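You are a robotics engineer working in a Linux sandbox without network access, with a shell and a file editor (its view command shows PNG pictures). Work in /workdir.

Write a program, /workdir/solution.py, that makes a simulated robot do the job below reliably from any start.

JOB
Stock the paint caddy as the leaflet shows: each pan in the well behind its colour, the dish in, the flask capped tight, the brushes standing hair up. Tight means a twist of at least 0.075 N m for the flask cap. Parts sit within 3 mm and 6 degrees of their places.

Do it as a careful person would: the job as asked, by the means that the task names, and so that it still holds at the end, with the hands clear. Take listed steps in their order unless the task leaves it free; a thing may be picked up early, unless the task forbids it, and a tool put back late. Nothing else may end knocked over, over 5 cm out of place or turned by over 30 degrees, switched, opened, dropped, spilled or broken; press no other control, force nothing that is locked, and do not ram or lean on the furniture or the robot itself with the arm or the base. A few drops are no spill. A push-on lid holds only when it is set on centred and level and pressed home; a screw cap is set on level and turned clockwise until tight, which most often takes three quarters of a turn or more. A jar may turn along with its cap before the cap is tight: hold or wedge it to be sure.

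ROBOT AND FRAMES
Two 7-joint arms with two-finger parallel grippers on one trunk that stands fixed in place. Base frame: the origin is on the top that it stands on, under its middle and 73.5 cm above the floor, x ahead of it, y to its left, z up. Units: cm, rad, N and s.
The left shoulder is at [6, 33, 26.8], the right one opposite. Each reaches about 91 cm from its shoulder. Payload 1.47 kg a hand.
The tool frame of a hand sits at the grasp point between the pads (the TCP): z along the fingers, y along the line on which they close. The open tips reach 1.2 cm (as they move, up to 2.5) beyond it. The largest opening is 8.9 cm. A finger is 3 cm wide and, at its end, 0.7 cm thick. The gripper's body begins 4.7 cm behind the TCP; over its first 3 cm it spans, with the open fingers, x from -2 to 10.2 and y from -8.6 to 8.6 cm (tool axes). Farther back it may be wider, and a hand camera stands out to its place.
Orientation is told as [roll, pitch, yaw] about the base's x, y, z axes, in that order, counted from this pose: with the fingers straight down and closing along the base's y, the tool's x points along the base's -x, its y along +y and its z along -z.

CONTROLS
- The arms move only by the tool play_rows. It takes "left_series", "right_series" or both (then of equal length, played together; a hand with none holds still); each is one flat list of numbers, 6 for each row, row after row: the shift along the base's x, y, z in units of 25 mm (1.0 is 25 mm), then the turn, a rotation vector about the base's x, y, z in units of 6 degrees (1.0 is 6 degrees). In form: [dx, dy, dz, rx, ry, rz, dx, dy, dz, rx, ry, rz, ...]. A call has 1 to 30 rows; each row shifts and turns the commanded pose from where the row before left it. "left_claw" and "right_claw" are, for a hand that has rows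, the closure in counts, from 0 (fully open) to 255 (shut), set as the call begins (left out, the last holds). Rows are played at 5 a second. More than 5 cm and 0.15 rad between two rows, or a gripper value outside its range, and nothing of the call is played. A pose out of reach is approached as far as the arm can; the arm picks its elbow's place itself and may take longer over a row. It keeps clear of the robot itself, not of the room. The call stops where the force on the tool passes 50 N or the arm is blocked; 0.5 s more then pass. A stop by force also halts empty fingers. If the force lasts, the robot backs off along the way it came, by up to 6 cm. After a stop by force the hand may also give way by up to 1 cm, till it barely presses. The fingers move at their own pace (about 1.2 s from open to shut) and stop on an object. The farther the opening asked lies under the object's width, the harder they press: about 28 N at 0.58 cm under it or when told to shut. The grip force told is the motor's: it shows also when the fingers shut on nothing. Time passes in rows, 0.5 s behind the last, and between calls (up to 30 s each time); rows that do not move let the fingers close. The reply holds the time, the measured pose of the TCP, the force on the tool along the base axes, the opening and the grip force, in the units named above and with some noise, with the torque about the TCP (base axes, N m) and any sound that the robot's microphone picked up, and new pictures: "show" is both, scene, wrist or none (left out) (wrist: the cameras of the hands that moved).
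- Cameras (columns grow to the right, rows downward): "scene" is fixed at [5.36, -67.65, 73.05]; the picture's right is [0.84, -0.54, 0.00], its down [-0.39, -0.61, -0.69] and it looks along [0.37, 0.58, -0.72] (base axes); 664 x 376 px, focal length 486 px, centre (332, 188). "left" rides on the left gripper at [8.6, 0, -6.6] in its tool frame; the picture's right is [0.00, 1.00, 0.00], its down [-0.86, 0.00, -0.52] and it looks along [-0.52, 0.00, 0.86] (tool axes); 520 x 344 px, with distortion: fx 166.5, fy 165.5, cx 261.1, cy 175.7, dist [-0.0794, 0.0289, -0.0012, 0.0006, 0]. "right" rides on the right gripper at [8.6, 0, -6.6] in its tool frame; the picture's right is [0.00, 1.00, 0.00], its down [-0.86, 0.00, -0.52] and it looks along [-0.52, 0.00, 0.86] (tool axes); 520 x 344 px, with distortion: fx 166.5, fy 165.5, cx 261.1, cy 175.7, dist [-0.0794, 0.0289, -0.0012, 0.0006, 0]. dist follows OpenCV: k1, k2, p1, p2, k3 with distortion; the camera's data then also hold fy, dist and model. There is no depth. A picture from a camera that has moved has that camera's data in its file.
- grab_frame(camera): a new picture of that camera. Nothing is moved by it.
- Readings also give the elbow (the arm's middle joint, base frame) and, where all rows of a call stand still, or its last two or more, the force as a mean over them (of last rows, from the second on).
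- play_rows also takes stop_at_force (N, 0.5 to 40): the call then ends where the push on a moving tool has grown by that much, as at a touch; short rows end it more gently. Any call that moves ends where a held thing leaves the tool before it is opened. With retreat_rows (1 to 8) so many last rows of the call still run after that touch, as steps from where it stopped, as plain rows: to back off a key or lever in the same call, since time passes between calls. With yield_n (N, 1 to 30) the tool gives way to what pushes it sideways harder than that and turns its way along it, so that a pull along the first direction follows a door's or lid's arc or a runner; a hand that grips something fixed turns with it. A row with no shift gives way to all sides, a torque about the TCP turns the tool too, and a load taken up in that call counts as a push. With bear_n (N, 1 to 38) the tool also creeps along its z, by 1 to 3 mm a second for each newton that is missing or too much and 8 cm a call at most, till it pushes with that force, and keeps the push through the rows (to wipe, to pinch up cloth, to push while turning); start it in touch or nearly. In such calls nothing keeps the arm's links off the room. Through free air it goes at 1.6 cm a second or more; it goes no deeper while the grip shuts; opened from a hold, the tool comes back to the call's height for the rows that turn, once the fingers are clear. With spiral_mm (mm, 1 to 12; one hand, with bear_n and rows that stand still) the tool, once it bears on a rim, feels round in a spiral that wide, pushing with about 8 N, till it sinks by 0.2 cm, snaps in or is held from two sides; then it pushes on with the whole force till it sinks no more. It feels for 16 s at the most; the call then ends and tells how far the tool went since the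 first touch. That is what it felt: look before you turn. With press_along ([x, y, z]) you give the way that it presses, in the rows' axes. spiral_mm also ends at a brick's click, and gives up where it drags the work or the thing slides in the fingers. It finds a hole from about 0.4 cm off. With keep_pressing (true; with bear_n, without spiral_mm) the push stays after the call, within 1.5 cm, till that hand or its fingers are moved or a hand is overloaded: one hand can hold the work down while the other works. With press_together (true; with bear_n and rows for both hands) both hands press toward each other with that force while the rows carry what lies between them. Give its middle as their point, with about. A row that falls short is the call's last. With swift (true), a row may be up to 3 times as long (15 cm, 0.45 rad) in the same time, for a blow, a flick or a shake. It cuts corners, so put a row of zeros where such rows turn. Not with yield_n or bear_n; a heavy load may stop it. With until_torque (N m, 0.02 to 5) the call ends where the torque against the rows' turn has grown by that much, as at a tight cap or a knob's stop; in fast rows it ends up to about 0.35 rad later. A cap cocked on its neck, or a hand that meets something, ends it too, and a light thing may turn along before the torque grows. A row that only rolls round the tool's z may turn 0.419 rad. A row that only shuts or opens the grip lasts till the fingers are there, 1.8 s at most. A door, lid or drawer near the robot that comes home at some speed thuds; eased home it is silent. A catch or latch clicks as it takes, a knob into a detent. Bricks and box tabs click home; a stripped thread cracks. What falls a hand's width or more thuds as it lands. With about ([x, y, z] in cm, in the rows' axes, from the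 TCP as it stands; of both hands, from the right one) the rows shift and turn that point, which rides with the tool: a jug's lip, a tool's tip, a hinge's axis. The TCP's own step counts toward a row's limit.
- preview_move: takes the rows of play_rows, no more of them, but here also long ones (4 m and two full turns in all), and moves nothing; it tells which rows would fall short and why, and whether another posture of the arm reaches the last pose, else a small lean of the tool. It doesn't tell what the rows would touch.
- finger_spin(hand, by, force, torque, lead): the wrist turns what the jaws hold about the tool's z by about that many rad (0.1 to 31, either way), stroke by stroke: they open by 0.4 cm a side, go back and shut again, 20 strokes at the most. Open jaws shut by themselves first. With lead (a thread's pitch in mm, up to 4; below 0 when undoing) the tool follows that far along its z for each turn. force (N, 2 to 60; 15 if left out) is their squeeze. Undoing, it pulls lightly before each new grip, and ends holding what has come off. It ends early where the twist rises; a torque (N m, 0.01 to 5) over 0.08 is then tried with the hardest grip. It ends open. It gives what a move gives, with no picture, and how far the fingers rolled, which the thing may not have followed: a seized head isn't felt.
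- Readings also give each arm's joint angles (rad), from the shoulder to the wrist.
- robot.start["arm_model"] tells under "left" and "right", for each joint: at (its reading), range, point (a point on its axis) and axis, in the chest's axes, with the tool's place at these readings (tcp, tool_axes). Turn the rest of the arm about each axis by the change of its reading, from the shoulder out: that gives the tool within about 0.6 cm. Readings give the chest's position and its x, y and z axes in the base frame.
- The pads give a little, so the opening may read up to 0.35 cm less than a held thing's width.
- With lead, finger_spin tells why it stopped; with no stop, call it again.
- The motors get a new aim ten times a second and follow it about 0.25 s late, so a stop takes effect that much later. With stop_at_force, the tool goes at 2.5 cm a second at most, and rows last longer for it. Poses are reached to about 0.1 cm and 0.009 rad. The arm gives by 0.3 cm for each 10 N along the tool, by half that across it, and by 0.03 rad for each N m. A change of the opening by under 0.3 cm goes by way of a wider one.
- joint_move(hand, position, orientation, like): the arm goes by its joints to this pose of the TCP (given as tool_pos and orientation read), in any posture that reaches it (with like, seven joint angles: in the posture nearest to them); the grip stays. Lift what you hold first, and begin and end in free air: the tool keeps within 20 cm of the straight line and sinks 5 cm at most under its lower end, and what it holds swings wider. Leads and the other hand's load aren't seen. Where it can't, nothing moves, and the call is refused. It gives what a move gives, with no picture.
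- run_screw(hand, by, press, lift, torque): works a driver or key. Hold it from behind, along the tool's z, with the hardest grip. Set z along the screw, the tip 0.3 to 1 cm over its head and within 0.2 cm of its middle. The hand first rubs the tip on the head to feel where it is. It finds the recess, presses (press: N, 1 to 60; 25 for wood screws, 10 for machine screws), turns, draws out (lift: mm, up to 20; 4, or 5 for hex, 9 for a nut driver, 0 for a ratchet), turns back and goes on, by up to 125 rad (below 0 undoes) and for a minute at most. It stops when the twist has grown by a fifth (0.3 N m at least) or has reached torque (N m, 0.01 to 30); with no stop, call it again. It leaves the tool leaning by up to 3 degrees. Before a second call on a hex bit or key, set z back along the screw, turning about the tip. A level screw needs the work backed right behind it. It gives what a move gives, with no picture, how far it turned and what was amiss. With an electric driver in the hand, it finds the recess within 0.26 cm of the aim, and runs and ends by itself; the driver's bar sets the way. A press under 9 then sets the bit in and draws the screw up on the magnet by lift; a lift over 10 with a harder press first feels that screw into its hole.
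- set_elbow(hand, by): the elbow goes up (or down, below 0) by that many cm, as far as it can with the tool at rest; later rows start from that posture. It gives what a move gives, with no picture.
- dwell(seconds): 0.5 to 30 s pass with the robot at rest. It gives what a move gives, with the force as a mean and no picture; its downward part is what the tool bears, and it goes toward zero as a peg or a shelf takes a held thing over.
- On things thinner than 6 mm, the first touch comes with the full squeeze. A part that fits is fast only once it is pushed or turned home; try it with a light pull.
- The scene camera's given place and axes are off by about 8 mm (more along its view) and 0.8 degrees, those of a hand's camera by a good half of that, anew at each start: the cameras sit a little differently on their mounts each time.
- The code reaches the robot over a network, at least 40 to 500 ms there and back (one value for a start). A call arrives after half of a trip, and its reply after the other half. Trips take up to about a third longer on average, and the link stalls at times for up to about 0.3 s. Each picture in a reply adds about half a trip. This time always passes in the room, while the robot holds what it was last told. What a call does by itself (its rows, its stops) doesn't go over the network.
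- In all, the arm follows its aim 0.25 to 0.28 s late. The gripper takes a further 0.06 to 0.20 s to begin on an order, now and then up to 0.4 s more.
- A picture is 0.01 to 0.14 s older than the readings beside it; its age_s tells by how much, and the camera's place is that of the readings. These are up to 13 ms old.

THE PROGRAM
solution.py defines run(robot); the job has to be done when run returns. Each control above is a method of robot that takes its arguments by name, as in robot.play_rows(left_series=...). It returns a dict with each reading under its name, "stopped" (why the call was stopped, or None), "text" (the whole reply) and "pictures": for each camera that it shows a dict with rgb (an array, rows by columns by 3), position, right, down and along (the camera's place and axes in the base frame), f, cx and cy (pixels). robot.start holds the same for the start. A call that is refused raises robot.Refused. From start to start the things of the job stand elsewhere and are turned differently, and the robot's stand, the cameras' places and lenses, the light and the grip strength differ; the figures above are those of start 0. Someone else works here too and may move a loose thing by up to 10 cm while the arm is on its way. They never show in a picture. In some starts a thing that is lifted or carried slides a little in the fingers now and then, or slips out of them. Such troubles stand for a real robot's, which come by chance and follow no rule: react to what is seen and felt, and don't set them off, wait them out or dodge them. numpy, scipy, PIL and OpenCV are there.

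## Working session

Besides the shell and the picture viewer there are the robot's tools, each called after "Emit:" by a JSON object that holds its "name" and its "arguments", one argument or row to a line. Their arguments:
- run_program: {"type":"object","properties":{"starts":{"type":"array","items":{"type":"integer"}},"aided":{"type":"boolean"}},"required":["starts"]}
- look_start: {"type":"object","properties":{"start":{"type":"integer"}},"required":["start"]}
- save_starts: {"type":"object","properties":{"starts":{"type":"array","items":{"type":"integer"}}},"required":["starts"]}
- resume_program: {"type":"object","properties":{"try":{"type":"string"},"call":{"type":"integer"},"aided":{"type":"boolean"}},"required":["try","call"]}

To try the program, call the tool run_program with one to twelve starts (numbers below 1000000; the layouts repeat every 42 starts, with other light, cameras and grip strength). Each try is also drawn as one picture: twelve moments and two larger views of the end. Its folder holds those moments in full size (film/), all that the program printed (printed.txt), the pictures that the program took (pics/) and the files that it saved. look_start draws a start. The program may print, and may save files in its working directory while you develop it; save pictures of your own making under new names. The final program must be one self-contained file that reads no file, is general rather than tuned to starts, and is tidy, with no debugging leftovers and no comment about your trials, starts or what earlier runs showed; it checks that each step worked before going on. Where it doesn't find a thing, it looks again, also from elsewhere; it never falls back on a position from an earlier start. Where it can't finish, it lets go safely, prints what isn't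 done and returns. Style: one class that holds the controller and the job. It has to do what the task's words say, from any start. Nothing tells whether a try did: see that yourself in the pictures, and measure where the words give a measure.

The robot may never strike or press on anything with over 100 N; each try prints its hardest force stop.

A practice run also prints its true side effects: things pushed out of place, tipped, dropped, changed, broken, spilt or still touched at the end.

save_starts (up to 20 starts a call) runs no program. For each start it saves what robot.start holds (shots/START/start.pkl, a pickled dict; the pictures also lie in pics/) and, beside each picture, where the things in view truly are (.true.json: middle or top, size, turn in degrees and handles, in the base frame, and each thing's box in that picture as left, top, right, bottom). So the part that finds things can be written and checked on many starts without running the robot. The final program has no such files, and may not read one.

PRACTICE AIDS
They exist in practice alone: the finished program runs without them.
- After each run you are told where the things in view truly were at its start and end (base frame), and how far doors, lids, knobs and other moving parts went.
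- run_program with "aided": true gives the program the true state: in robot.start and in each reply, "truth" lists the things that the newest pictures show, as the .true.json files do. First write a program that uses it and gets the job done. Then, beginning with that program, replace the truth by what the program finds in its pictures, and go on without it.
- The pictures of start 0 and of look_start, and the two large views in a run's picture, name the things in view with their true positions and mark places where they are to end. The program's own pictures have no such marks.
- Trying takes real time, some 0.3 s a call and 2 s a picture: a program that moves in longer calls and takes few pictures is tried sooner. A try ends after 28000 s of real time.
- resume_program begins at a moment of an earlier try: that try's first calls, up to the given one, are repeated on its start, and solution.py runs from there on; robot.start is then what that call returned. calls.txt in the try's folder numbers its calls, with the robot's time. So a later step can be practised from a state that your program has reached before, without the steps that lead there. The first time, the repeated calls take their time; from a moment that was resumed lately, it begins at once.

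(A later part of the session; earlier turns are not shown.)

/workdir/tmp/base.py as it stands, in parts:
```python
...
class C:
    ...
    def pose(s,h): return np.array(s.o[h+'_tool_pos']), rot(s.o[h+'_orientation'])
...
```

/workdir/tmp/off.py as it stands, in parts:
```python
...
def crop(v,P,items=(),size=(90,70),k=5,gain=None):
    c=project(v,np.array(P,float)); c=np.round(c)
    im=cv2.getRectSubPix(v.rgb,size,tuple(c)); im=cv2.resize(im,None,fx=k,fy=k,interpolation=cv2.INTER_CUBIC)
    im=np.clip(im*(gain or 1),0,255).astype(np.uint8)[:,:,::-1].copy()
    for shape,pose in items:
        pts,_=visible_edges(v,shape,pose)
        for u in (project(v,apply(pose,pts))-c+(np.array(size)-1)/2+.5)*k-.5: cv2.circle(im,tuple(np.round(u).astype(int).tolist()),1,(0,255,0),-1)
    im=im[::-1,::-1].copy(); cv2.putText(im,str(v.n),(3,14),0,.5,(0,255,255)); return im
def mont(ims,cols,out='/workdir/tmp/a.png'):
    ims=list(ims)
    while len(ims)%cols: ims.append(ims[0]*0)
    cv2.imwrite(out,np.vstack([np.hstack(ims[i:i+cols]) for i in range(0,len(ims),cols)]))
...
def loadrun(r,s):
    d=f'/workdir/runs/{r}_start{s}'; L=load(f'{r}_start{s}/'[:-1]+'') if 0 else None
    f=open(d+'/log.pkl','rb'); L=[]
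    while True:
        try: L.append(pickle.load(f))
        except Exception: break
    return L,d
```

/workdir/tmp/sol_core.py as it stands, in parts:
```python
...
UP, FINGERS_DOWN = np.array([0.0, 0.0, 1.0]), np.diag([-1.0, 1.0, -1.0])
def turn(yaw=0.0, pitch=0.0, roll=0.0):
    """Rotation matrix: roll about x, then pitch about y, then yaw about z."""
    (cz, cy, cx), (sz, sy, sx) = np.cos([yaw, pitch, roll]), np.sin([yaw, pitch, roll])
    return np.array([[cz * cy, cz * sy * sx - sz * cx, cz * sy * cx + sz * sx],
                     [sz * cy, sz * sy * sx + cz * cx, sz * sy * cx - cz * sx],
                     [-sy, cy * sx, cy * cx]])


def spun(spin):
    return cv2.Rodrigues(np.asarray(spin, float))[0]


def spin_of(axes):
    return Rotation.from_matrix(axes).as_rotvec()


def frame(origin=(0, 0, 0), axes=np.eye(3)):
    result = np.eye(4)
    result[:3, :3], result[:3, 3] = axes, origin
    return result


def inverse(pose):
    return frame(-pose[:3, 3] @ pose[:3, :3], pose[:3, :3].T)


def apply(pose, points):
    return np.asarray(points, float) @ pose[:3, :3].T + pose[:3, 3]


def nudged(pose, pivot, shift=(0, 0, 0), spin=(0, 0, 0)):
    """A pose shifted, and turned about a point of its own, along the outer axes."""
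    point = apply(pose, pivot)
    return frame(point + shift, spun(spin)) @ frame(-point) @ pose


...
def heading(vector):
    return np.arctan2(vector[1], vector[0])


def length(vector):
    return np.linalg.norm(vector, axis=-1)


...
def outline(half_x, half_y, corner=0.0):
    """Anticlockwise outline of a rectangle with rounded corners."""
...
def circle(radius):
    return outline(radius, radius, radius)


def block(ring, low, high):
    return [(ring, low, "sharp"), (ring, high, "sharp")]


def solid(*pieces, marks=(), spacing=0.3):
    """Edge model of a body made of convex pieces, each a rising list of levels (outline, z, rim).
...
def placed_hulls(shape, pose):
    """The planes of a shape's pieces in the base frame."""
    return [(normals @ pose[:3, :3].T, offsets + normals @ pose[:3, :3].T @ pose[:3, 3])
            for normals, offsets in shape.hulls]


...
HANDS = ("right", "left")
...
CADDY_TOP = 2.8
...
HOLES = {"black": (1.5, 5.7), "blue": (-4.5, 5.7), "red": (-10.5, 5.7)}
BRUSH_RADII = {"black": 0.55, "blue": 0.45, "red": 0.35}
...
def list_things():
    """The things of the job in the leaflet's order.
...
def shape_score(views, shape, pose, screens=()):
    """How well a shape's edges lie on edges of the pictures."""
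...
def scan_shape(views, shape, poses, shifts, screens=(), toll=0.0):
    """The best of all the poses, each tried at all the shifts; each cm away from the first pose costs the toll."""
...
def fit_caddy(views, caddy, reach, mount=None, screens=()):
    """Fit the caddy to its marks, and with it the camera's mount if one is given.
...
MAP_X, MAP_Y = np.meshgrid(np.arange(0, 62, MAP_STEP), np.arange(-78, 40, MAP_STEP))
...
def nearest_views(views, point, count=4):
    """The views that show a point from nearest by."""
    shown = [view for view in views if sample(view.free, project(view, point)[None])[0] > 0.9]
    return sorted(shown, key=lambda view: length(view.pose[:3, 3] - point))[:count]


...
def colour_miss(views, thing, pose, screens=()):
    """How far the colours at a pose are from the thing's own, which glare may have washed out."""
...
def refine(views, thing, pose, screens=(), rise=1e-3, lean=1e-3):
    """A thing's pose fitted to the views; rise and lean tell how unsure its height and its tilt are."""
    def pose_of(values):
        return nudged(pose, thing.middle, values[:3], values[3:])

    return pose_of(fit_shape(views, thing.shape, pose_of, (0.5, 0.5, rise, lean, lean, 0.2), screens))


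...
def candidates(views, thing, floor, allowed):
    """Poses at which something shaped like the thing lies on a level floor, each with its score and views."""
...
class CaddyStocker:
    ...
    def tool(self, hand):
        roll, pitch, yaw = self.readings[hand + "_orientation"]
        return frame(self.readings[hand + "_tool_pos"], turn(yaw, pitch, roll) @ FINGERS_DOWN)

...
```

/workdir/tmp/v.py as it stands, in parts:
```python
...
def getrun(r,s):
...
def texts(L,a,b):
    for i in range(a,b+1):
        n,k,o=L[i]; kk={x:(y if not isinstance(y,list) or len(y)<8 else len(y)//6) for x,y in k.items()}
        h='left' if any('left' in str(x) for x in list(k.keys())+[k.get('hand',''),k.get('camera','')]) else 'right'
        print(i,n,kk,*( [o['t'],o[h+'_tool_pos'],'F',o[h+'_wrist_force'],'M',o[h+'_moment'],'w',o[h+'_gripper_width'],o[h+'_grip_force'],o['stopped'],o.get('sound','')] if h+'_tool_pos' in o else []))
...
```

```bash
cd /workdir; for f in runs/016*/printed.txt; do echo == $f; sed -n '/PLAN black brush/,$p' $f | grep -v "^\.\.\." | grep -E "hold|lower|placed|PLAN" | sed -E 's/np.float64//; s/array//g; s/ +/ /g' | cut -c1-150; done; grep -h "hold B" runs/016*/printed.txt | awk '{gsub(/[\[\]]/," "); if ($6<-0.22) print}' | cut -c1-120
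```

```text
== runs/016_start43/printed.txt
[432 843s] PLAN black brush ('left', ([20.44, -0.5 , 3.97, -0.5 , 3.58]), 1.1, (2.5), '') dt 0.4
[444 867s] hold A [-0.21 -0.05] 0.4 deg sc 0.45 
[448 878s] hold B [0.02 0.05] -0.3 deg sc 0.42 
[452 902s] lower True err [ 0. -0.01 0.13] pitch 1.07 SPIRAL 
[456 906s] placed black brush False 1 off 0.63 lean 2.4 sc 0.63 seat [21.63 -1.16 8.6 ] []
[456 906s] PLAN blue brush ('left', ([24.29, -0.77, 3.8 , -0.5 , 3.84]), 0.9, (2.3), '') dt 0.5
[464 923s] hold A [-0.03 -0.03] 0.3 deg sc 0.55 ('true-est', ([ 0.07, 0.1 , -0.08]), 90)
[470 938s] hold B [0. 0.02] -0.0 deg sc 0.51 ('true-est', ([-0.07, -0.01, -0.17]), 0)
[474 962s] lower True err [-0.05 0.02 -0.1 ] pitch 1.07 SPIRAL 
[478 966s] placed blue brush True 1 off 0.08 lean 0.2 sc 0.64 seat [21.94 -7.05 8.6 ] [([22.0, -7.1, 8.6], 142.0, 0)]
[478 966s] PLAN red brush ('left', ([22.12, -0.64, 3.77, -0.5 , 3.71]), 0.7, (2.1), '') dt 0.4
[487 984s] hold A [-0.26 -0.04] 0.4 deg sc 0.49 ('true-est', ([ 0.3 , 0.05, -0.17]), 90)
[493 999s] hold B [-0. 0.02] -0.0 deg sc 0.50 ('true-est', ([-0.12, -0.04, -0.28]), 1)
[495 1004s] lower True err [ 0. -0.06 0.29] pitch 1.07 he force on the tool changed by as muc
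[499 1008s] placed red brush False 1 off 0.45 lean 1.4 sc 0.66 seat [ 22.55 -13.02 8.6 ] [([22.5, -13.1, 8.6], 143.0, 0)]
== runs/016_start47/printed.txt
[439 1056s] PLAN black brush ('left', ([48.73, -0.99, 3.88, -0.5 , 4.17]), 1.1, (2.5), '') dt 1.1
[450 1083s] hold A [-0.03 -0.04] 0.4 deg sc 0.50 
[454 1095s] hold B [ 0.03 -0. ] -0.2 deg sc 0.50 
[456 1101s] lower True err [0.03 0.02 0.03] pitch 1.07 he force on the tool changed by as muc
[460 1106s] placed black brush True 1 off 0.19 lean 0.4 sc 0.61 seat [ 28.83 -34.69 8.6 ] []
[460 1106s] PLAN blue brush ('left', ([55. , -1.06, 3.78, -0.5 , 4.24]), 0.9, (2.3), '') dt 0.9
[468 1127s] hold A [-0.01 0.01] -0.0 deg sc 0.49 
[472 1140s] hold B [ 0.01 -0.01] -0.1 deg sc 0.52 
[476 1164s] lower True err [-0.33 -0.13 -0.21] pitch 1.07 SPIRAL 
[480 1169s] placed blue brush False 1 off 0.15 lean 0.7 sc 0.12 seat [ 28.43 -28.74 8.6 ] []
[480 1169s] PLAN red brush ('left', ([51.79, -1.03, 3.68, -0.5 , 4.21]), 0.7, (2.1), '') dt 0.4
[488 1190s] hold A [ 0.02 -0.03] 0.3 deg sc 0.59 ('true-est', ([ 0.01, -0.03, 0.02]), 90)
[492 1202s] hold B [ 0.02 -0.07] -0.1 deg sc 0.43 ('true-est', ([0.06, 0.03, 0.09]), 0)
[496 1226s] lower False err [0.12 0.05 1.92] pitch 1.07 SPIRAL 
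[499 1228s] hold B [ 0.41 -0.09] -3.6 deg sc 0.40 ('true-est', ([0.03, 0.04, 0.36]), 2)
[503 1244s] lower True err [ 0.21 0.33 -0.44] pitch 1.13 SPIRAL sank and bears again, or is held from
[507 1249s] placed red brush False 1 off 0.19 lean 0.8 sc 0.13 seat [ 27.79 -22.86 8.6 ] [([27.8, -22.4, 8.6], 139.0, 4)]
== runs/016_start54/printed.txt
== runs/016_start57/printed.txt
[584 1128s] PLAN black brush ('left', ([29.95, -0.41, 3.82, -0.5 , 3.22]), 1.1, (2.5), '') dt 0.4
[595 1150s] hold A [ 0.1 -0.04] 0.4 deg sc 0.52 
[599 1160s] hold B [0.01 0.05] -0.1 deg sc 0.27 
[603 1181s] lower False err [-0.16 -0.16 1.54] pitch 1.07 SPIRAL 
[606 1183s] hold B [ 0.01 -0.24] -0.1 deg sc 0.34 
[610 1204s] lower True err [ 0.25 -0.29 0.55] pitch 1.07 SPIRAL sank and bears again, or is held from
[614 1207s] placed black brush False 1 off 0.95 lean 3.2 sc 0.63 seat [29.38 -6.43 8.6 ] []
[614 1207s] PLAN blue brush ('left', ([31.27, -0.64, 3.78, -0.5 , 3.44]), 0.9, (2.3), '') dt 0.4
[622 1224s] hold A [-0.03 -0.02] 0.2 deg sc 0.57 
[626 1234s] hold B [0.02 0.05] -0.2 deg sc 0.44 
[628 1238s] lower True err [ 0.03 -0.01 0.17] pitch 1.07 he force on the tool changed by as muc
[632 1242s] placed blue brush False 1 off 0.94 lean 3.2 sc 0.61 seat [29.95 -0.45 8.6 ] []
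[632 1242s] PLAN red brush ('left', ([30.36, -0.52, 3.72, -0.5 , 3.32]), 0.7, (2.1), '') dt 0.4
[640 1258s] hold A [-0.08 -0.01] 0.1 deg sc 0.56 ('true-est', ([ 0.21, -0.04, -0.12]), 90)
[644 1269s] hold B [0.03 0.02] -0.3 deg sc 0.42 ('true-est', ([-0.04, 0.02, -0.23]), 0)
[646 1273s] lower True err [0.03 0.06 0.18] pitch 1.07 he force on the tool changed by as muc
[650 1277s] placed red brush True 1 off 0.30 lean 1.2 sc 0.57 seat [30.52 5.52 8.6 ] [([30.6, 5.6, 8.6], -170.0, 0)]
== runs/016_start67/printed.txt
[453 936s] PLAN black brush ('left', ([16.79, -0.73, 3.94, -0.5 , 3.93]), 1.1, (2.5), '') dt 0.5
[465 960s] hold A [-0.06 -0.05] 0.5 deg sc 0.55 
[469 971s] hold B [0.05 0.04] -0.5 deg sc 0.49 
[471 976s] lower True err [0.04 0.02 0.24] pitch 1.07 he force on the tool changed by as muc
[475 979s] placed black brush False 1 off 1.23 lean 4.1 sc 0.63 seat [31.78 -5.54 8.6 ] []
[475 979s] PLAN blue brush ('left', ([22.33, -0.96, 3.85, -0.5 , 4.14]), 0.9, (2.3), '') dt 0.4
[484 997s] hold A [ 0.01 -0.04] 0.4 deg sc 0.55 
[488 1008s] hold B [0.03 0.12] -0.3 deg sc 0.44 
[491 1013s] lower True err [ 0.07 -0.05 0.28] pitch 1.07 press 
[495 1017s] placed blue brush False 1 off 0.93 lean 2.8 sc 0.65 seat [31.66 0.45 8.6 ] []
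[495 1017s] PLAN red brush ('left', ([19.35, -0.86, 3.75, -0.5 , 4.05]), 0.7, (2.1), '') dt 0.4
[504 1036s] hold A [-0.07 -0.04] 0.4 deg sc 0.57 ('true-est', ([ 0.18, 0. , -0.06]), 90)
[508 1046s] hold B [ 0.07 -0.07] -0.6 deg sc 0.53 ('true-est', ([-0.08, 0.08, -0.2 ]), 1)
[512 1068s] lower True err [ 0.05 -0.01 -0.04] pitch 1.08 SPIRAL 
[516 1072s] placed red brush True 1 off 0.21 lean 1.2 sc 0.62 seat [31.54 6.41 8.6 ] [([31.4, 6.3, 8.6], -161.0, 0)]
== runs/016_start74/printed.txt
[432 874s] PLAN black brush ('left', ([27.12, -0.85, 3.86, -0.5 , 4.07]), 1.1, (2.5), '') dt 0.4
[443 897s] hold A [-0.01 -0.02] 0.2 deg sc 0.48 
[447 908s] hold B [-0. -0.09] 0.1 deg sc 0.43 
[449 913s] lower True err [-0. 0.02 -0.06] pitch 1.07 he force on the tool changed by as muc
[453 916s] placed black brush True 1 off 0.18 lean 1.0 sc 0.60 seat [ 29.44 -16.11 8.6 ] []
[453 916s] PLAN blue brush ('left', ([33.1 , -0.98, 3.78, -0.5 , 4.19]), 0.9, (2.3), '') dt 0.4
[461 935s] hold A [-0.06 -0.04] 0.4 deg sc 0.50 
[465 946s] hold B [-0. -0.07] 0.1 deg sc 0.44 
[469 968s] lower True err [-0. 0.01 -0.23] pitch 1.06 SPIRAL 
[473 973s] placed blue brush False 1 off 0.96 lean 3.1 sc 0.61 seat [ 30.79 -10.26 8.6 ] []
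[473 973s] PLAN red brush ('left', ([29.94, -0.92, 3.62, -0.5 , 4.13]), 0.7, (2.1), '') dt 0.4
[481 991s] hold A [-0.06 -0. ] 0.0 deg sc 0.44 ('true-est', ([ 0.02, -0.01, 0. ]), 90)
[485 1003s] hold B [-0.01 -0.09] 0.1 deg sc 0.39 ('true-est', ([ 0.06, -0.01, -0. ]), 0)
[487 1008s] lower True err [ 0.05 -0. -0.07] pitch 1.07 he force on the tool changed by as muc
[491 1012s] placed red brush False 1 off 0.58 lean 1.5 sc 0.60 seat [32.09 -4.66 8.6 ] [([32.1, -4.5, 8.6], -149.0, 0)]
 482 895s    hold B  -0.   -0.57  -0.5 deg sc 0.37 ('true-est', array( -0.23, -0.  ,  0.18 ), 1)
 606 1183s    hold B   0.01 -0.24  -0.1 deg sc 0.34 
 302 625s    hold B   0.  -0.3  0.0 deg sc 0.45 ('true-est', array( 0.01, 0.01, 0.07 ), 0)
```

```bash
cd /workdir; for f in runs/016*/printed.txt; do echo == $f; grep -E "lower|placed" $f | grep -v brush | awk '/lower/{k=($0~/SPIRAL/)?"S":(($0~/press/)?"p":"."); if($0~/False/)k="X"; printf "%s",k} END{print ""}'; grep -E "placed" $f | grep -v brush | awk '{for(i=1;i<=NF;i++) if($i=="off") printf "%s ",$(i+1)} END{print ""}';  done
```

```text
== runs/016_start43/printed.txt
SSSS....SS.SpS.SS.
0.11 0.09 0.16 0.10 0.09 0.09 0.13 0.10 0.17 0.13 0.15 0.09 0.18 0.15 
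== runs/016_start47/printed.txt
p..p.p...XSp..Sp...SXS
0.15 0.14 0.09 0.15 0.15 0.15 0.22 0.18 0.12 0.10 0.12 0.18 0.08 0.20 
== runs/016_start54/printed.txt


== runs/016_start57/printed.txt
.p.p..p.S.S..pSS.XS..
0.08 0.05 0.17 0.18 0.14 0.08 0.09 0.10 0.14 0.11 0.11 0.20 0.08 0.14 
== runs/016_start67/printed.txt
...pp.SSSp....pS..pS
0.12 0.08 0.08 0.09 0.10 0.14 0.10 0.08 0.09 0.15 0.19 0.17 0.18 0.23 0.18 
== runs/016_start74/printed.txt
ppppp..ppS..p...S.
0.14 0.11 0.15 0.09 0.08 0.08 0.11 0.16 0.12 0.14 0.12 0.16 0.22 0.16 
```

```bash
cd /workdir; ls runs/016_start67/film | head -30; cat runs/016_start67/film/*.json 2>/dev/null | head -c 600
```

```text
00_0s.png
01_34s.png
02_72s.png
03_123s.png
04_176s.png
05_265s.png
06_334s.png
07_459s.png
08_645s.png
09_798s.png
10_971s.png
11_1079s.png
```

View /workdir/runs/016_start67/film.png

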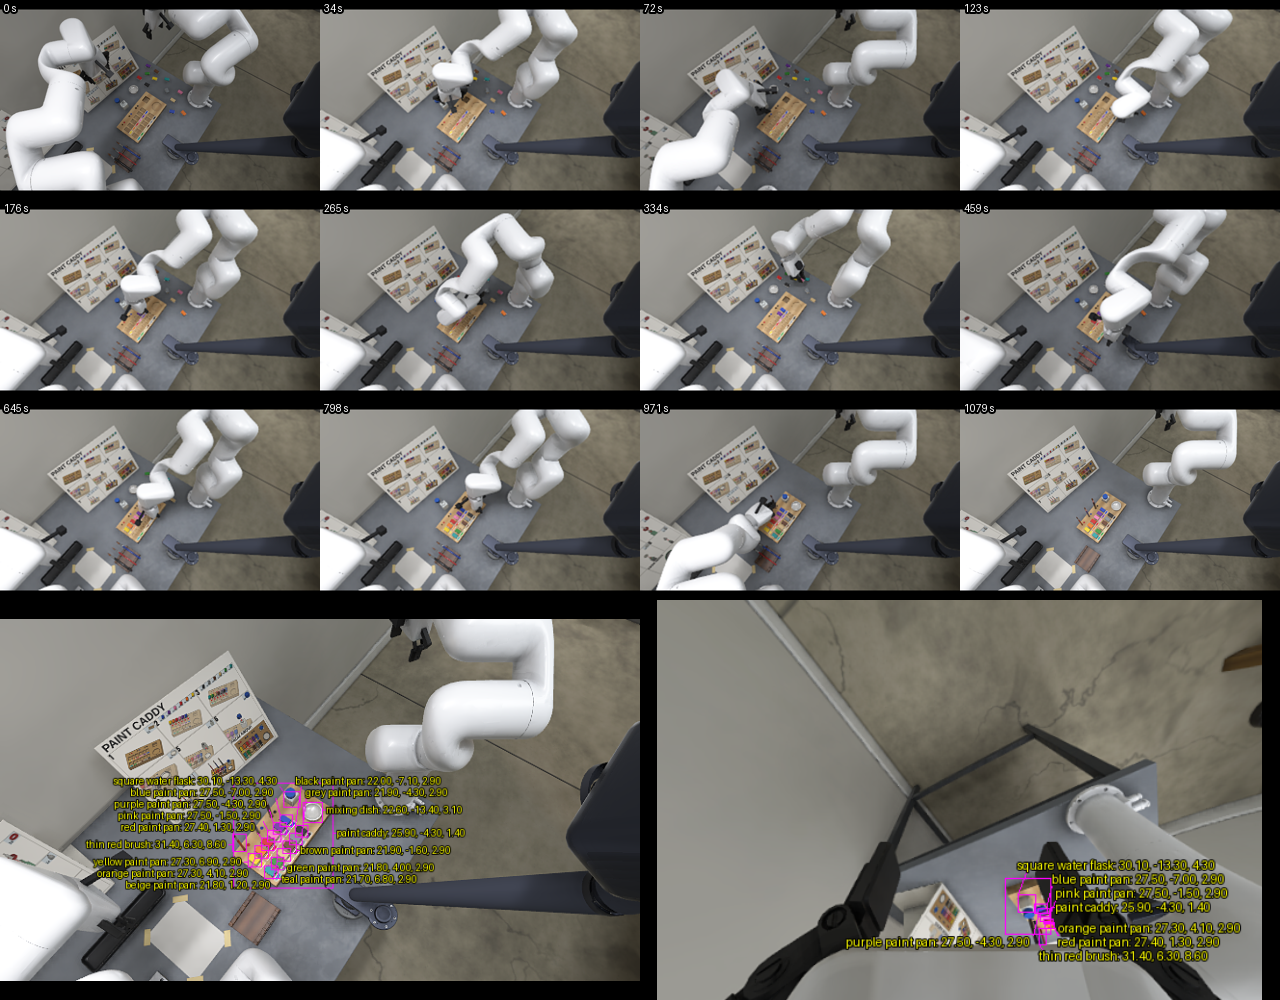

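```bash
cd /workdir/tmp; cat > q18.py <<'E'
from v import *
for r,s in [a.split('_') for a in sys.argv[1:]]:
    L,E,V,m=getrun(r,s); T={t.name:t for t in list_things()}
    ims=[]
    for e in E:
        if e[1]=='placed' and 'brush' in e[2]:
            t=T[e[2]]; seat=e[3]; vs=[v for v in V if v.n>=e[0] and length(v.pose[:3,3]-apply(seat,t.middle))<35]
            poses=[nudged(seat,UP*1.1,spin=(a,b,0)) for a in np.arange(-.08,.081,.01) for b in np.arange(-.08,.081,.01)]
            p=scan_shape(vs,t.shape,[seat]+poses,np.zeros((1,3))); p=refine(vs,t,p,rise=.15,lean=.05)
            d=inverse(seat)@p
            print(s,t.name,[v.n for v in vs],'lean',np.degrees(d[:2,2]).round(1),'foot',d[:3,3].round(2),'sc %.2f'%shape_score(vs,t.shape,p),' single',np.degrees((inverse(seat)@e[4])[:2,2]).round(1),(inverse(seat)@e[4])[:3,3].round(2))
E
python3 q18.py 016_67 016_57 016_43 016_47 016_74
```

```text
67 black brush [475, 481, 484, 488, 495, 501, 504, 508, 516] lean [0.  0.7] foot [ 0.1  -0.13  0.02] sc 0.34  single [-4.1  0.2] [ 1.22 -0.01 -0.04]
67 blue brush [495, 501, 504, 508, 516] lean [-0.3 -0.1] foot [ 0.42  0.1  -0.04] sc 0.34  single [-2.8  0.2] [ 0.92  0.04 -0.09]
67 red brush [516] lean [ 1.3 -0.3] foot [-0.21  0.    0.01] sc 0.50  single [ 1.1 -0.3] [-0.2  -0.01  0.03]
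57 black brush [614, 619, 622, 626, 632, 637, 640, 644, 650] lean [0.6 0.3] foot [-0.09  0.04  0.03] sc 0.42  single [-3.2  0.4] [ 0.94 -0.02 -0.06]
57 blue brush [632, 637, 640, 644, 650] lean [0.6 0.5] foot [-0.14 -0.02  0.05] sc 0.44  single [-3.2  0.2] [ 0.93  0.04 -0.06]
57 red brush [650] lean [ 1.  -0.3] foot [-0.22  0.17 -0.  ] sc 0.50  single [ 1.2 -0.3] [-0.25  0.17 -0.01]
43 black brush [456, 461, 464, 470, 478, 484, 487, 493, 499] lean [-0.3 -0.5] foot [0.05 0.1  0.08] sc 0.38  single [-0.1 -2.4] [0.01 0.62 0.03]
43 blue brush [478, 484, 487, 493, 499] lean [-0.  0.] foot [ 0.03 -0.03  0.1 ] sc 0.56  single [0.1 0.1] [-0.03  0.02  0.02]
43 red brush [499] lean [-0.5  0.7] foot [ 0.06  0.01 -0.02] sc 0.54  single [ 0.6 -1.3] [-0.16  0.41 -0.02]
47 black brush [460, 465, 468, 472, 480, 485, 488, 492, 499, 507] lean [-0.1 -0.6] foot [ 0.16 -0.11  0.01] sc 0.40  single [0.3 0.1] [-0.   -0.16 -0.05]
47 blue brush [480, 485, 488, 492, 499, 507] lean [-0.2 -4.3] foot [ 0.12 -0.04  0.06] sc 0.45  single [ 0.7 -0.2] [-0.13  0.05  0.06]
47 red brush [507] lean [-4.1  0.4] foot [ 0.24 -0.21 -0.07] sc 0.49  single [0.5 0.6] [-0.08 -0.18  0.01]
74 black brush [453, 458, 461, 465, 473, 478, 481, 485, 491] lean [ 2.1 -0.7] foot [-0.34  0.12  0.14] sc 0.36  single [ 0.6 -0.8] [-0.01  0.12 -0.05]
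74 blue brush [473, 478, 481, 485, 491] lean [-1.4 -0.5] foot [0.58 0.13 0.07] sc 0.52  single [-3.1 -0.6] [ 0.94  0.14 -0.05]
74 red brush [491] lean [-2.1 -1.4] foot [ 0.7   0.45 -0.06] sc 0.61  single [-1.2 -0.8] [ 0.48  0.32 -0.06]
```

```bash
cd /workdir/tmp; cat > q19.py <<'E'
from v import *
r,s=sys.argv[1:3]; L,E,V,m=getrun(r,s); T={t.name:t for t in list_things()}; ims=[]
for n in map(int,sys.argv[3:]):
    v=[v for v in V if v.n==n][0]; e=[e for e in E if e[0]==n and e[1]=='hold'][0]; t=T[e[2]]
    cad=[x for x in E if x[0]<=n and x[1]=='state'][-1][2]
    tc=[(x['centre'],x['yaw']) for x in v.truth if 'caddy' in x['name']]
    c2,_,k=fit_caddy([v],cad,0.4,screens=placed_hulls(t.shape,v.tool@e[4]))
    print(n,t.name,'caddy before',cad[:2,3],np.degrees(heading(cad[:,0])),'after',c2[:2,3],np.degrees(heading(c2[:,0])),k,'true',tc,'seat',(c2@t.seat)[:3,3],'foot',(v.tool@e[4])[:3,3])
    holes=solid(block(outline(13.5, 7.5), 0, CADDY_TOP),marks=[(circle(BRUSH_RADII[c]+.08)+HOLES[c],CADDY_TOP) for c in HOLES])
    ims.append(crop(v,(v.tool@e[4])[:3,3]+UP*2,[(t.shape,v.tool@e[4]),(holes,c2)],size=(130,150),k=4))
    texts(L,n,n+5)
mont(ims,len(ims))
E
python3 q19.py 016 47 472 492 499 | cut -c1-260
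```

```text
472 blue brush caddy before [ 23.052 -33.545] -86.50232398123741 after [ 23.003 -33.558] -86.68257446646561 3 true [([23.1, -33.5, 1.4], -87.0)] seat [ 28.433 -28.735   0.6  ] foot [ 28.568 -28.639   4.346]
472 grab_frame {'camera': 'left'}
473 play_rows {'left_series': [-0.015629580517119733, -0.020225204323774903, -0.39836879374982387, -0.0039134289764387, 0.010906724861165675, -0.03575268649953545], 'stop_at_force': 10} 1142.0 [30.11, -27.74, 9.99] F [0.4, 0.0, 0.1] M [0.03, -0.03, 0.02] w 0.9
474 play_rows {'left_series': 14, 'stop_at_force': 3} 1144.1 [30.01, -27.77, 9.19] F [1.4, 0.1, 0.2] M [-0.02, 0.01, 0.0] w 0.91 23.6 stopped in row 5 (left hand): the force on the tool changed by as much as was asked; the commanded pose now lies on the row's 
475 play_rows {'left_series': 2, 'bear_n': 8, 'press_along': [0, 0, -1]} 1145.5 [30.02, -27.75, 8.52] F [-0.8, -0.8, 0.5] M [-0.01, 0.05, -0.01] w 0.91 24.3 None 
476 play_rows {'left_series': 2, 'bear_n': 8, 'press_along': [0, 0, -1], 'spiral_mm': 4} 1164.0 [29.66, -27.84, 7.05] F [-1.8, -0.6, 8.6] M [-0.16, 0.2, 0.0] w 0.91 23.9 None 
477 play_rows {'left_series': 2, 'left_claw': 219} 1166.0 [29.67, -27.85, 7.06] F [0.4, -0.1, 0.2] M [-0.01, 0.0, 0.04] w 1.26 0.3 None 
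492 red brush caddy before [ 23.003 -33.558] -86.68257446646561 after [ 22.814 -33.681] -86.41794967323989 3 true [([22.8, -33.6, 1.4], -86.0)] seat [ 27.846 -22.845   0.6  ] foot [ 28.105 -22.949   4.314]
492 grab_frame {'camera': 'left'}
493 play_rows {'left_series': [0.000582362538996506, 0.01864739820466923, -0.378346356689714, -0.006555317359261104, 0.018367237816884263, 0.0021382491153864175], 'stop_at_force': 10} 1204.8 [29.69, -21.7, 10.02] F [-0.5, -0.8, 0.1] M [0.02, -0.02, 0.0] w 0.69
494 play_rows {'left_series': 14, 'stop_at_force': 3} 1206.8 [29.82, -21.61, 9.45] F [0.6, 0.2, 0.2] M [0.03, 0.02, -0.02] w 0.69 24.3 stopped in row 5 (left hand): the force on the tool changed by as much as was asked; the commanded pose now lies on the row's
495 play_rows {'left_series': 2, 'bear_n': 8, 'press_along': [0, 0, -1]} 1208.2 [29.84, -21.63, 9.44] F [1.1, 2.6, 9.0] M [0.08, 0.12, -0.02] w 0.69 23.7 None 
496 play_rows {'left_series': 2, 'bear_n': 8, 'press_along': [0, 0, -1], 'spiral_mm': 4} 1225.6 [29.85, -21.61, 9.22] F [0.2, 1.3, 8.3] M [-0.04, 0.14, -0.02] w 0.69 23.8 None 
497 play_rows {'left_series': [0.0, 0.0, 0.6845116799099905, -0.014778022780991351, -0.010574354997542177, 6.88363025273162e-09]} 1227.0 [29.74, -21.5, 10.47] F [0.1, -0.1, 0.2] M [0.01, -0.02, 0.0] w 0.69 23.8 None 
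499 red brush caddy before [ 23.003 -33.558] -86.68257446646561 after [ 22.776 -33.708] -86.3149627901058 4 true [([22.8, -33.6, 1.4], -86.0)] seat [ 27.789 -22.864   0.6  ] foot [ 28.368 -22.453   3.964]
499 grab_frame {'camera': 'left'}
500 play_rows {'left_series': [-0.10543885457946658, -0.04376201586627104, -0.3773958282419073, -0.33882885846772853, 0.5201648916084349, 0.11334986836957345], 'stop_at_force': 10} 1230.5 [29.37, -21.75, 9.76] F [-0.3, 0.5, 0.1] M [-0.01, -0.06, 0.0] w 0.69 23
501 play_rows {'left_series': 13, 'stop_at_force': 3} 1232.5 [29.47, -21.75, 9.09] F [-0.5, 0.6, 0.3] M [0.01, 0.03, 0.0] w 0.69 23.6 stopped in row 5 (left hand): the force on the tool changed by as much as was asked; the commanded pose now lies on the row's 
502 play_rows {'left_series': 2, 'bear_n': 8, 'press_along': [0, 0, -1]} 1234.0 [29.52, -21.75, 9.06] F [-0.4, 3.3, 9.2] M [0.03, 0.24, -0.09] w 0.69 23.6 None 
503 play_rows {'left_series': 2, 'bear_n': 8, 'press_along': [0, 0, -1], 'spiral_mm': 4} 1243.9 [29.65, -21.43, 6.84] F [-0.1, -0.7, 2.3] M [0.03, -0.01, 0.0] w 0.69 23.7 stopped in row 2 (left hand): it sank and bears again, or is held from two sides; the com
504 play_rows {'left_series': 2, 'left_claw': 226} 1245.6 [29.65, -21.42, 6.83] F [0.3, 0.1, -0.5] M [0.01, 0.01, 0.03] w 0.99 0.2 None 
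```

View /workdir/tmp/a.png

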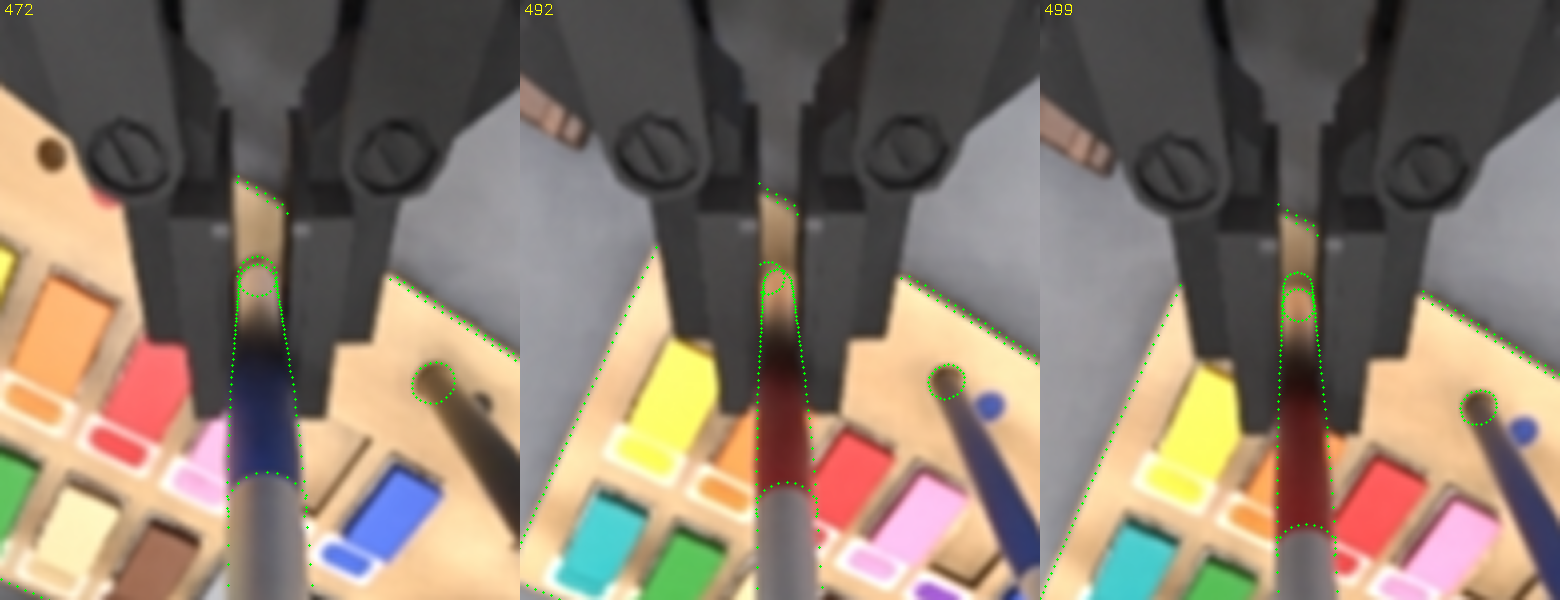

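```bash
cd /workdir/tmp; cat > q20.py <<'E'
from v import *
seqs=[]
for r,s in [a.split('_') for a in sys.argv[1:]]:
    L,d=loadrun(r,s); cmd={h:None for h in HANDS}; errs={}
    for i,(n,k,o) in enumerate(L):
        if n=='joint_move': h=k['hand']; cmd[h]=frame(k['position'],turn(k['orientation'][2],k['orientation'][1],k['orientation'][0])@FINGERS_DOWN)
        elif n=='play_rows':
            h='left' if 'left_series' in k else 'right'
            if cmd[h] is not None:
                for row in np.reshape(k[h+'_series'],(-1,6)): cmd[h]=frame(cmd[h][:3,3]+row[:3]*2.5,spun(np.radians(row[3:]*6))@cmd[h][:3,:3])
        else: continue
        if cmd[h] is None: continue
        ro,pi,ya=o[h+'_orientation']; T=frame(o[h+'_tool_pos'],turn(ya,pi,ro)@FINGERS_DOWN)
        errs[i]=(h,np.r_[(T-cmd[h])[:3,3],spin_of(T[:3,:3]@cmd[h][:3,:3].T)],n)
        if o['stopped'] or 'bear_n' in k: cmd[h]=None
        if k.get('stop_at_force')==3 and i-1 in errs and i-3 in errs: seqs.append((h,errs[i-3][1],errs[i-1][1],errs[i][1]))
for h in HANDS:
    A=np.array([s[1:] for s in seqs if s[0]==h]); print(h,len(A))
    for j,nm in enumerate(('hover','rim','end')): print(nm,'mean',A[:,j].mean(0).round(3),'sd',A[:,j].std(0).round(3))
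    for a,b in ((0,1),(1,2),(0,2)): print(a,b,'corr',[round(np.corrcoef(A[:,a,q],A[:,b,q])[0,1],2) for q in range(6)])
E
python3 q20.py 016_67 016_57 016_43 016_47 016_74
```

```text
right 81
hover mean [-0.003 -0.002 -0.006  0.    -0.001 -0.001] sd [0.077 0.082 0.069 0.003 0.002 0.003]
rim mean [ 0.011 -0.004 -0.003  0.    -0.     0.   ] sd [0.071 0.077 0.07  0.003 0.003 0.003]
end mean [ 0.015  0.011  0.906  0.    -0.     0.   ] sd [0.052 0.062 0.344 0.003 0.003 0.003]
0 1 corr [np.float64(0.69), np.float64(0.69), np.float64(0.56), np.float64(0.62), np.float64(0.55), np.float64(0.37)]
1 2 corr [np.float64(0.64), np.float64(0.64), np.float64(0.05), np.float64(0.83), np.float64(0.9), np.float64(0.84)]
0 2 corr [np.float64(0.53), np.float64(0.43), np.float64(-0.04), np.float64(0.55), np.float64(0.47), np.float64(0.29)]
left 15
hover mean [ 0.008  0.006 -0.042  0.    -0.     0.001] sd [0.065 0.138 0.117 0.002 0.002 0.003]
rim mean [ 0.005  0.026 -0.021  0.001 -0.001  0.002] sd [0.072 0.114 0.099 0.003 0.002 0.003]
end mean [ 0.029  0.009  1.642  0.    -0.001  0.002] sd [0.04  0.035 0.989 0.003 0.002 0.003]
0 1 corr [np.float64(0.76), np.float64(0.87), np.float64(0.85), np.float64(0.71), np.float64(0.53), np.float64(0.22)]
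1 2 corr [np.float64(0.47), np.float64(0.67), np.float64(0.03), np.float64(0.69), np.float64(0.27), np.float64(0.92)]
0 2 corr [np.float64(0.29), np.float64(0.43), np.float64(0.19), np.float64(0.58), np.float64(0.14), np.float64(0.21)]
```

```bash
cd /workdir/tmp; cat > q21.py <<'E'
from v import *
for r,s in [a.split('_') for a in sys.argv[1:]]:
    L,E,V,m=getrun(r,s); name=None
    holds={e[0]:e[2] for e in E if e[1]=='hold'}
    for i,(n,k,o) in enumerate(L):
        name=holds.get(i,name)
        if 'spiral_mm' in k:
            h='left' if 'left_series' in k else 'right'; p=L[i-1][2]; q=L[i-2][2]
            f=np.array(p.get(h+'_mean force',p[h+'_wrist_force'])); d=np.array(o[h+'_tool_pos'])-p[h+'_tool_pos']
            print(s,'%-12s'%name,'press dz %.2f'%(p[h+'_tool_pos'][2]-q[h+'_tool_pos'][2]),'F',f.round(1),'M',p[h+'_moment'],'spiral d',d.round(2),'t %.0f'%(o['t']-p['t']),'Fend',o[h+'_wrist_force'],(o['stopped'] or '')[33:45])
E
python3 q21.py 016_67 016_57 016_43 016_47 016_74
```

```text
67 orange pan   press dz -0.02 F [-1.6 -5.2  9.2] M [-0.1, -0.06, -0.06] spiral d [ 0.09 -0.19 -0.47] t 17 Fend [-0.9, 1.3, 4.4] 
67 yellow pan   press dz -0.02 F [-3.2 -1.5  6. ] M [-0.13, -0.01, -0.1] spiral d [ 0.03 -0.01 -0.44] t 17 Fend [-2.4, 5.3, 7.9] 
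67 black pan    press dz -0.01 F [-4.8 -2.2 10.9] M [-0.08, -0.01, -0.07] spiral d [ 0.06 -0.02 -0.56] t 17 Fend [1.0, 2.0, 7.7] 
67 flask        press dz -0.11 F [-4.7 -1.5  7.5] M [-0.04, 0.1, 0.01] spiral d [-0.16 -0.11 -1.42] t 3 Fend [-0.7, -0.1, 1.4]  sank and be
67 red brush    press dz -0.59 F [-0.4  0.4 -0.7] M [-0.01, 0.01, 0.02] spiral d [ 0.01  0.03 -1.56] t 18 Fend [-5.0, -1.5, 7.3] 
57 brown pan    press dz -0.04 F [-2.1 -4.1  7.7] M [-0.05, 0.04, 0.02] spiral d [-0.04 -0.04 -0.5 ] t 3 Fend [0.5, -0.3, 1.0]  sank and be
57 beige pan    press dz -0.04 F [-1.4 -4.6  8.7] M [-0.02, 0.07, 0.05] spiral d [ 0.13 -0.05 -0.45] t 17 Fend [0.0, 5.4, 6.1] 
57 dish         press dz -0.25 F [-2.1 -1.2  5. ] M [-0.08, -0.03, -0.02] spiral d [-0.23  0.15 -0.35] t 17 Fend [-0.7, -0.5, 4.4] 
57 flask        press dz -0.46 F [-0.2 -2.9  4. ] M [-0.05, -0.01, 0.03] spiral d [ 0.05  0.04 -0.97] t 18 Fend [3.1, 2.2, 6.7] 
57 black brush  press dz -0.09 F [-0.9 -0.1  5.5] M [-0.17, 0.11, -0.05] spiral d [-0.2   0.07 -0.49] t 17 Fend [2.5, -3.3, 8.7] 
57 black brush  press dz -0.06 F [ 0.5 -1.3  7.7] M [-0.11, 0.02, -0.04] spiral d [ 0.28 -0.03 -0.75] t 16 Fend [-0.5, -0.2, -0.7] sank and bea
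43 blue pan     press dz -0.01 F [ 0.7 -3.4 12. ] M [-0.1, 0.01, 0.01] spiral d [-0.29 -0.47 -0.59] t 6 Fend [-0.4, -0.8, 1.2]  sank and be
43 purple pan   press dz -0.04 F [-2.8 -3.7 10.4] M [-0.04, 0.0, 0.01] spiral d [ 0.04 -0.19 -0.44] t 17 Fend [1.3, 2.6, 6.6] 
43 pink pan     press dz -0.03 F [-2.5 -3.2  9.6] M [-0.15, -0.05, -0.03] spiral d [ 0.06 -0.06 -0.51] t 17 Fend [-2.3, 3.1, 6.9] 
43 red pan      press dz -0.02 F [-3.5 -5.  13. ] M [-0.11, 0.01, 0.01] spiral d [ 0.1  -0.12 -0.49] t 17 Fend [0.9, 5.4, 6.3] 
43 brown pan    press dz -0.07 F [-3.2 -3.4 12.6] M [-0.09, 0.04, 0.02] spiral d [ 0.11 -0.03 -0.54] t 17 Fend [-5.2, 3.2, 6.4] 
43 beige pan    press dz -0.03 F [-1.6 -2.3 10.9] M [-0.02, 0.12, 0.01] spiral d [-0.18 -0.44 -0.52] t 6 Fend [0.9, 0.8, 0.3]  sank and be
43 teal pan     press dz -0.03 F [-1.1 -2.3  8.2] M [-0.06, -0.07, 0.02] spiral d [-0.15 -0.07 -0.53] t 4 Fend [-0.4, -0.9, 1.2]  sank and be
43 flask        press dz -0.01 F [-0.7  0.1  8.9] M [0.02, 0.12, -0.01] spiral d [ 0.05 -0.44 -1.53] t 6 Fend [-0.4, 0.5, 0.5]  sank and be
43 black brush  press dz -0.32 F [ 1.  -2.2  1.2] M [-0.13, -0.02, 0.05] spiral d [-0.11 -0.05 -1.84] t 20 Fend [-2.2, -1.9, 9.5] 
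43 blue brush   press dz -0.45 F [ 1.1 -2.1  2.1] M [-0.13, -0.05, 0.09] spiral d [-0.06 -0.03 -1.83] t 20 Fend [-4.9, -0.4, 7.7] 
47 grey pan     press dz 0.00 F [ 0.3 -0.1 -0.3] M [0.0, 0.0, 0.0] spiral d [ 0.02 -0.08 -0.43] t 13 Fend [0.0, -1.3, 0.8] 
47 grey pan     press dz -0.12 F [ 0.2 -0.2  0.9] M [0.01, 0.01, 0.02] spiral d [ 0.02 -0.23 -0.84] t 5 Fend [-0.8, -0.2, 0.9]  sank and be
47 teal pan     press dz -0.04 F [-3.1 -3.1 10.3] M [-0.04, 0.02, 0.04] spiral d [-0.13  0.13 -0.55] t 17 Fend [1.7, -0.1, 3.1] 
47 blue brush   press dz -0.67 F [-0.8 -0.8  0.5] M [-0.01, 0.05, -0.01] spiral d [-0.36 -0.09 -1.47] t 18 Fend [-1.8, -0.6, 8.6] 
47 red brush    press dz -0.01 F [1.1 2.6 9. ] M [0.08, 0.12, -0.02] spiral d [ 0.01  0.02 -0.22] t 17 Fend [0.2, 1.3, 8.3] 
47 red brush    press dz -0.03 F [-0.4  3.3  9.2] M [0.03, 0.24, -0.09] spiral d [ 0.13  0.32 -2.22] t 10 Fend [-0.1, -0.7, 2.3] sank and bea
74 beige pan    press dz -0.03 F [-0.6 -1.4  7.8] M [-0.13, 0.08, -0.01] spiral d [ 0.03  0.   -0.59] t 4 Fend [0.0, 0.0, 0.9]  sank and be
74 blue brush   press dz -0.62 F [-0.8  0.6 -0.2] M [0.02, -0.02, 0.0] spiral d [-0.04  0.02 -1.53] t 18 Fend [-2.1, -1.7, 10.4] 
```

```bash
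cd /workdir/tmp; cat > q22.py <<'E'
from v import *
L,E,V,m=getrun('016','57'); T={t.name:t for t in list_things()}; t=T['cap']
vs=[v for v in V if v.n<=68]; p=frame((45.74,7.19,0)); near=nearest_views(vs,p[:3,3])
print([(v.n,v.hand,round(length(v.pose[:3,3]-p[:3,3]))) for v in near])
q=refine(near,t,p); print(q[:3,3],shape_score(near,t.shape,q),colour_miss(near,t,q))
for pose,score,nr in candidates(vs,t,0,np.ones(MAP_X.shape,bool)): print(pose[:3,3],score,colour_miss(nr,t,pose))
print([e[3] for e in E if e[1]=='things'])
mont([crop(v,p[:3,3],[],size=(120,90),k=3) for v in near],4)
E
python3 q22.py
```

```text
[(62, 'left', 29), (17, 'right', 31), (29, 'right', 32), (35, 'right', 32)]
[45.772  7.151 -0.   ] 0.6132680046480995 0.06778897517847253
[45.772  7.151 -0.   ] 0.6132550774360203 0.06778897517847253
[ 40.219 -18.28    0.   ] 0.2529273487024124 2.4110570406830782
[ 13.326 -26.297   0.   ] 0.23162927988392695 2.1413530516882826
[ 17.237 -34.853  -0.   ] 0.213533826416538 0.5204006162887397
[[array([[  1.   ,  -0.026,   0.   ,  51.25 ],
       [  0.026,   1.   ,   0.   , -11.25 ],
       [ -0.   ,   0.   ,   1.   ,   0.   ],
       [  0.   ,   0.   ,   0.   ,   1.   ]])]]
```

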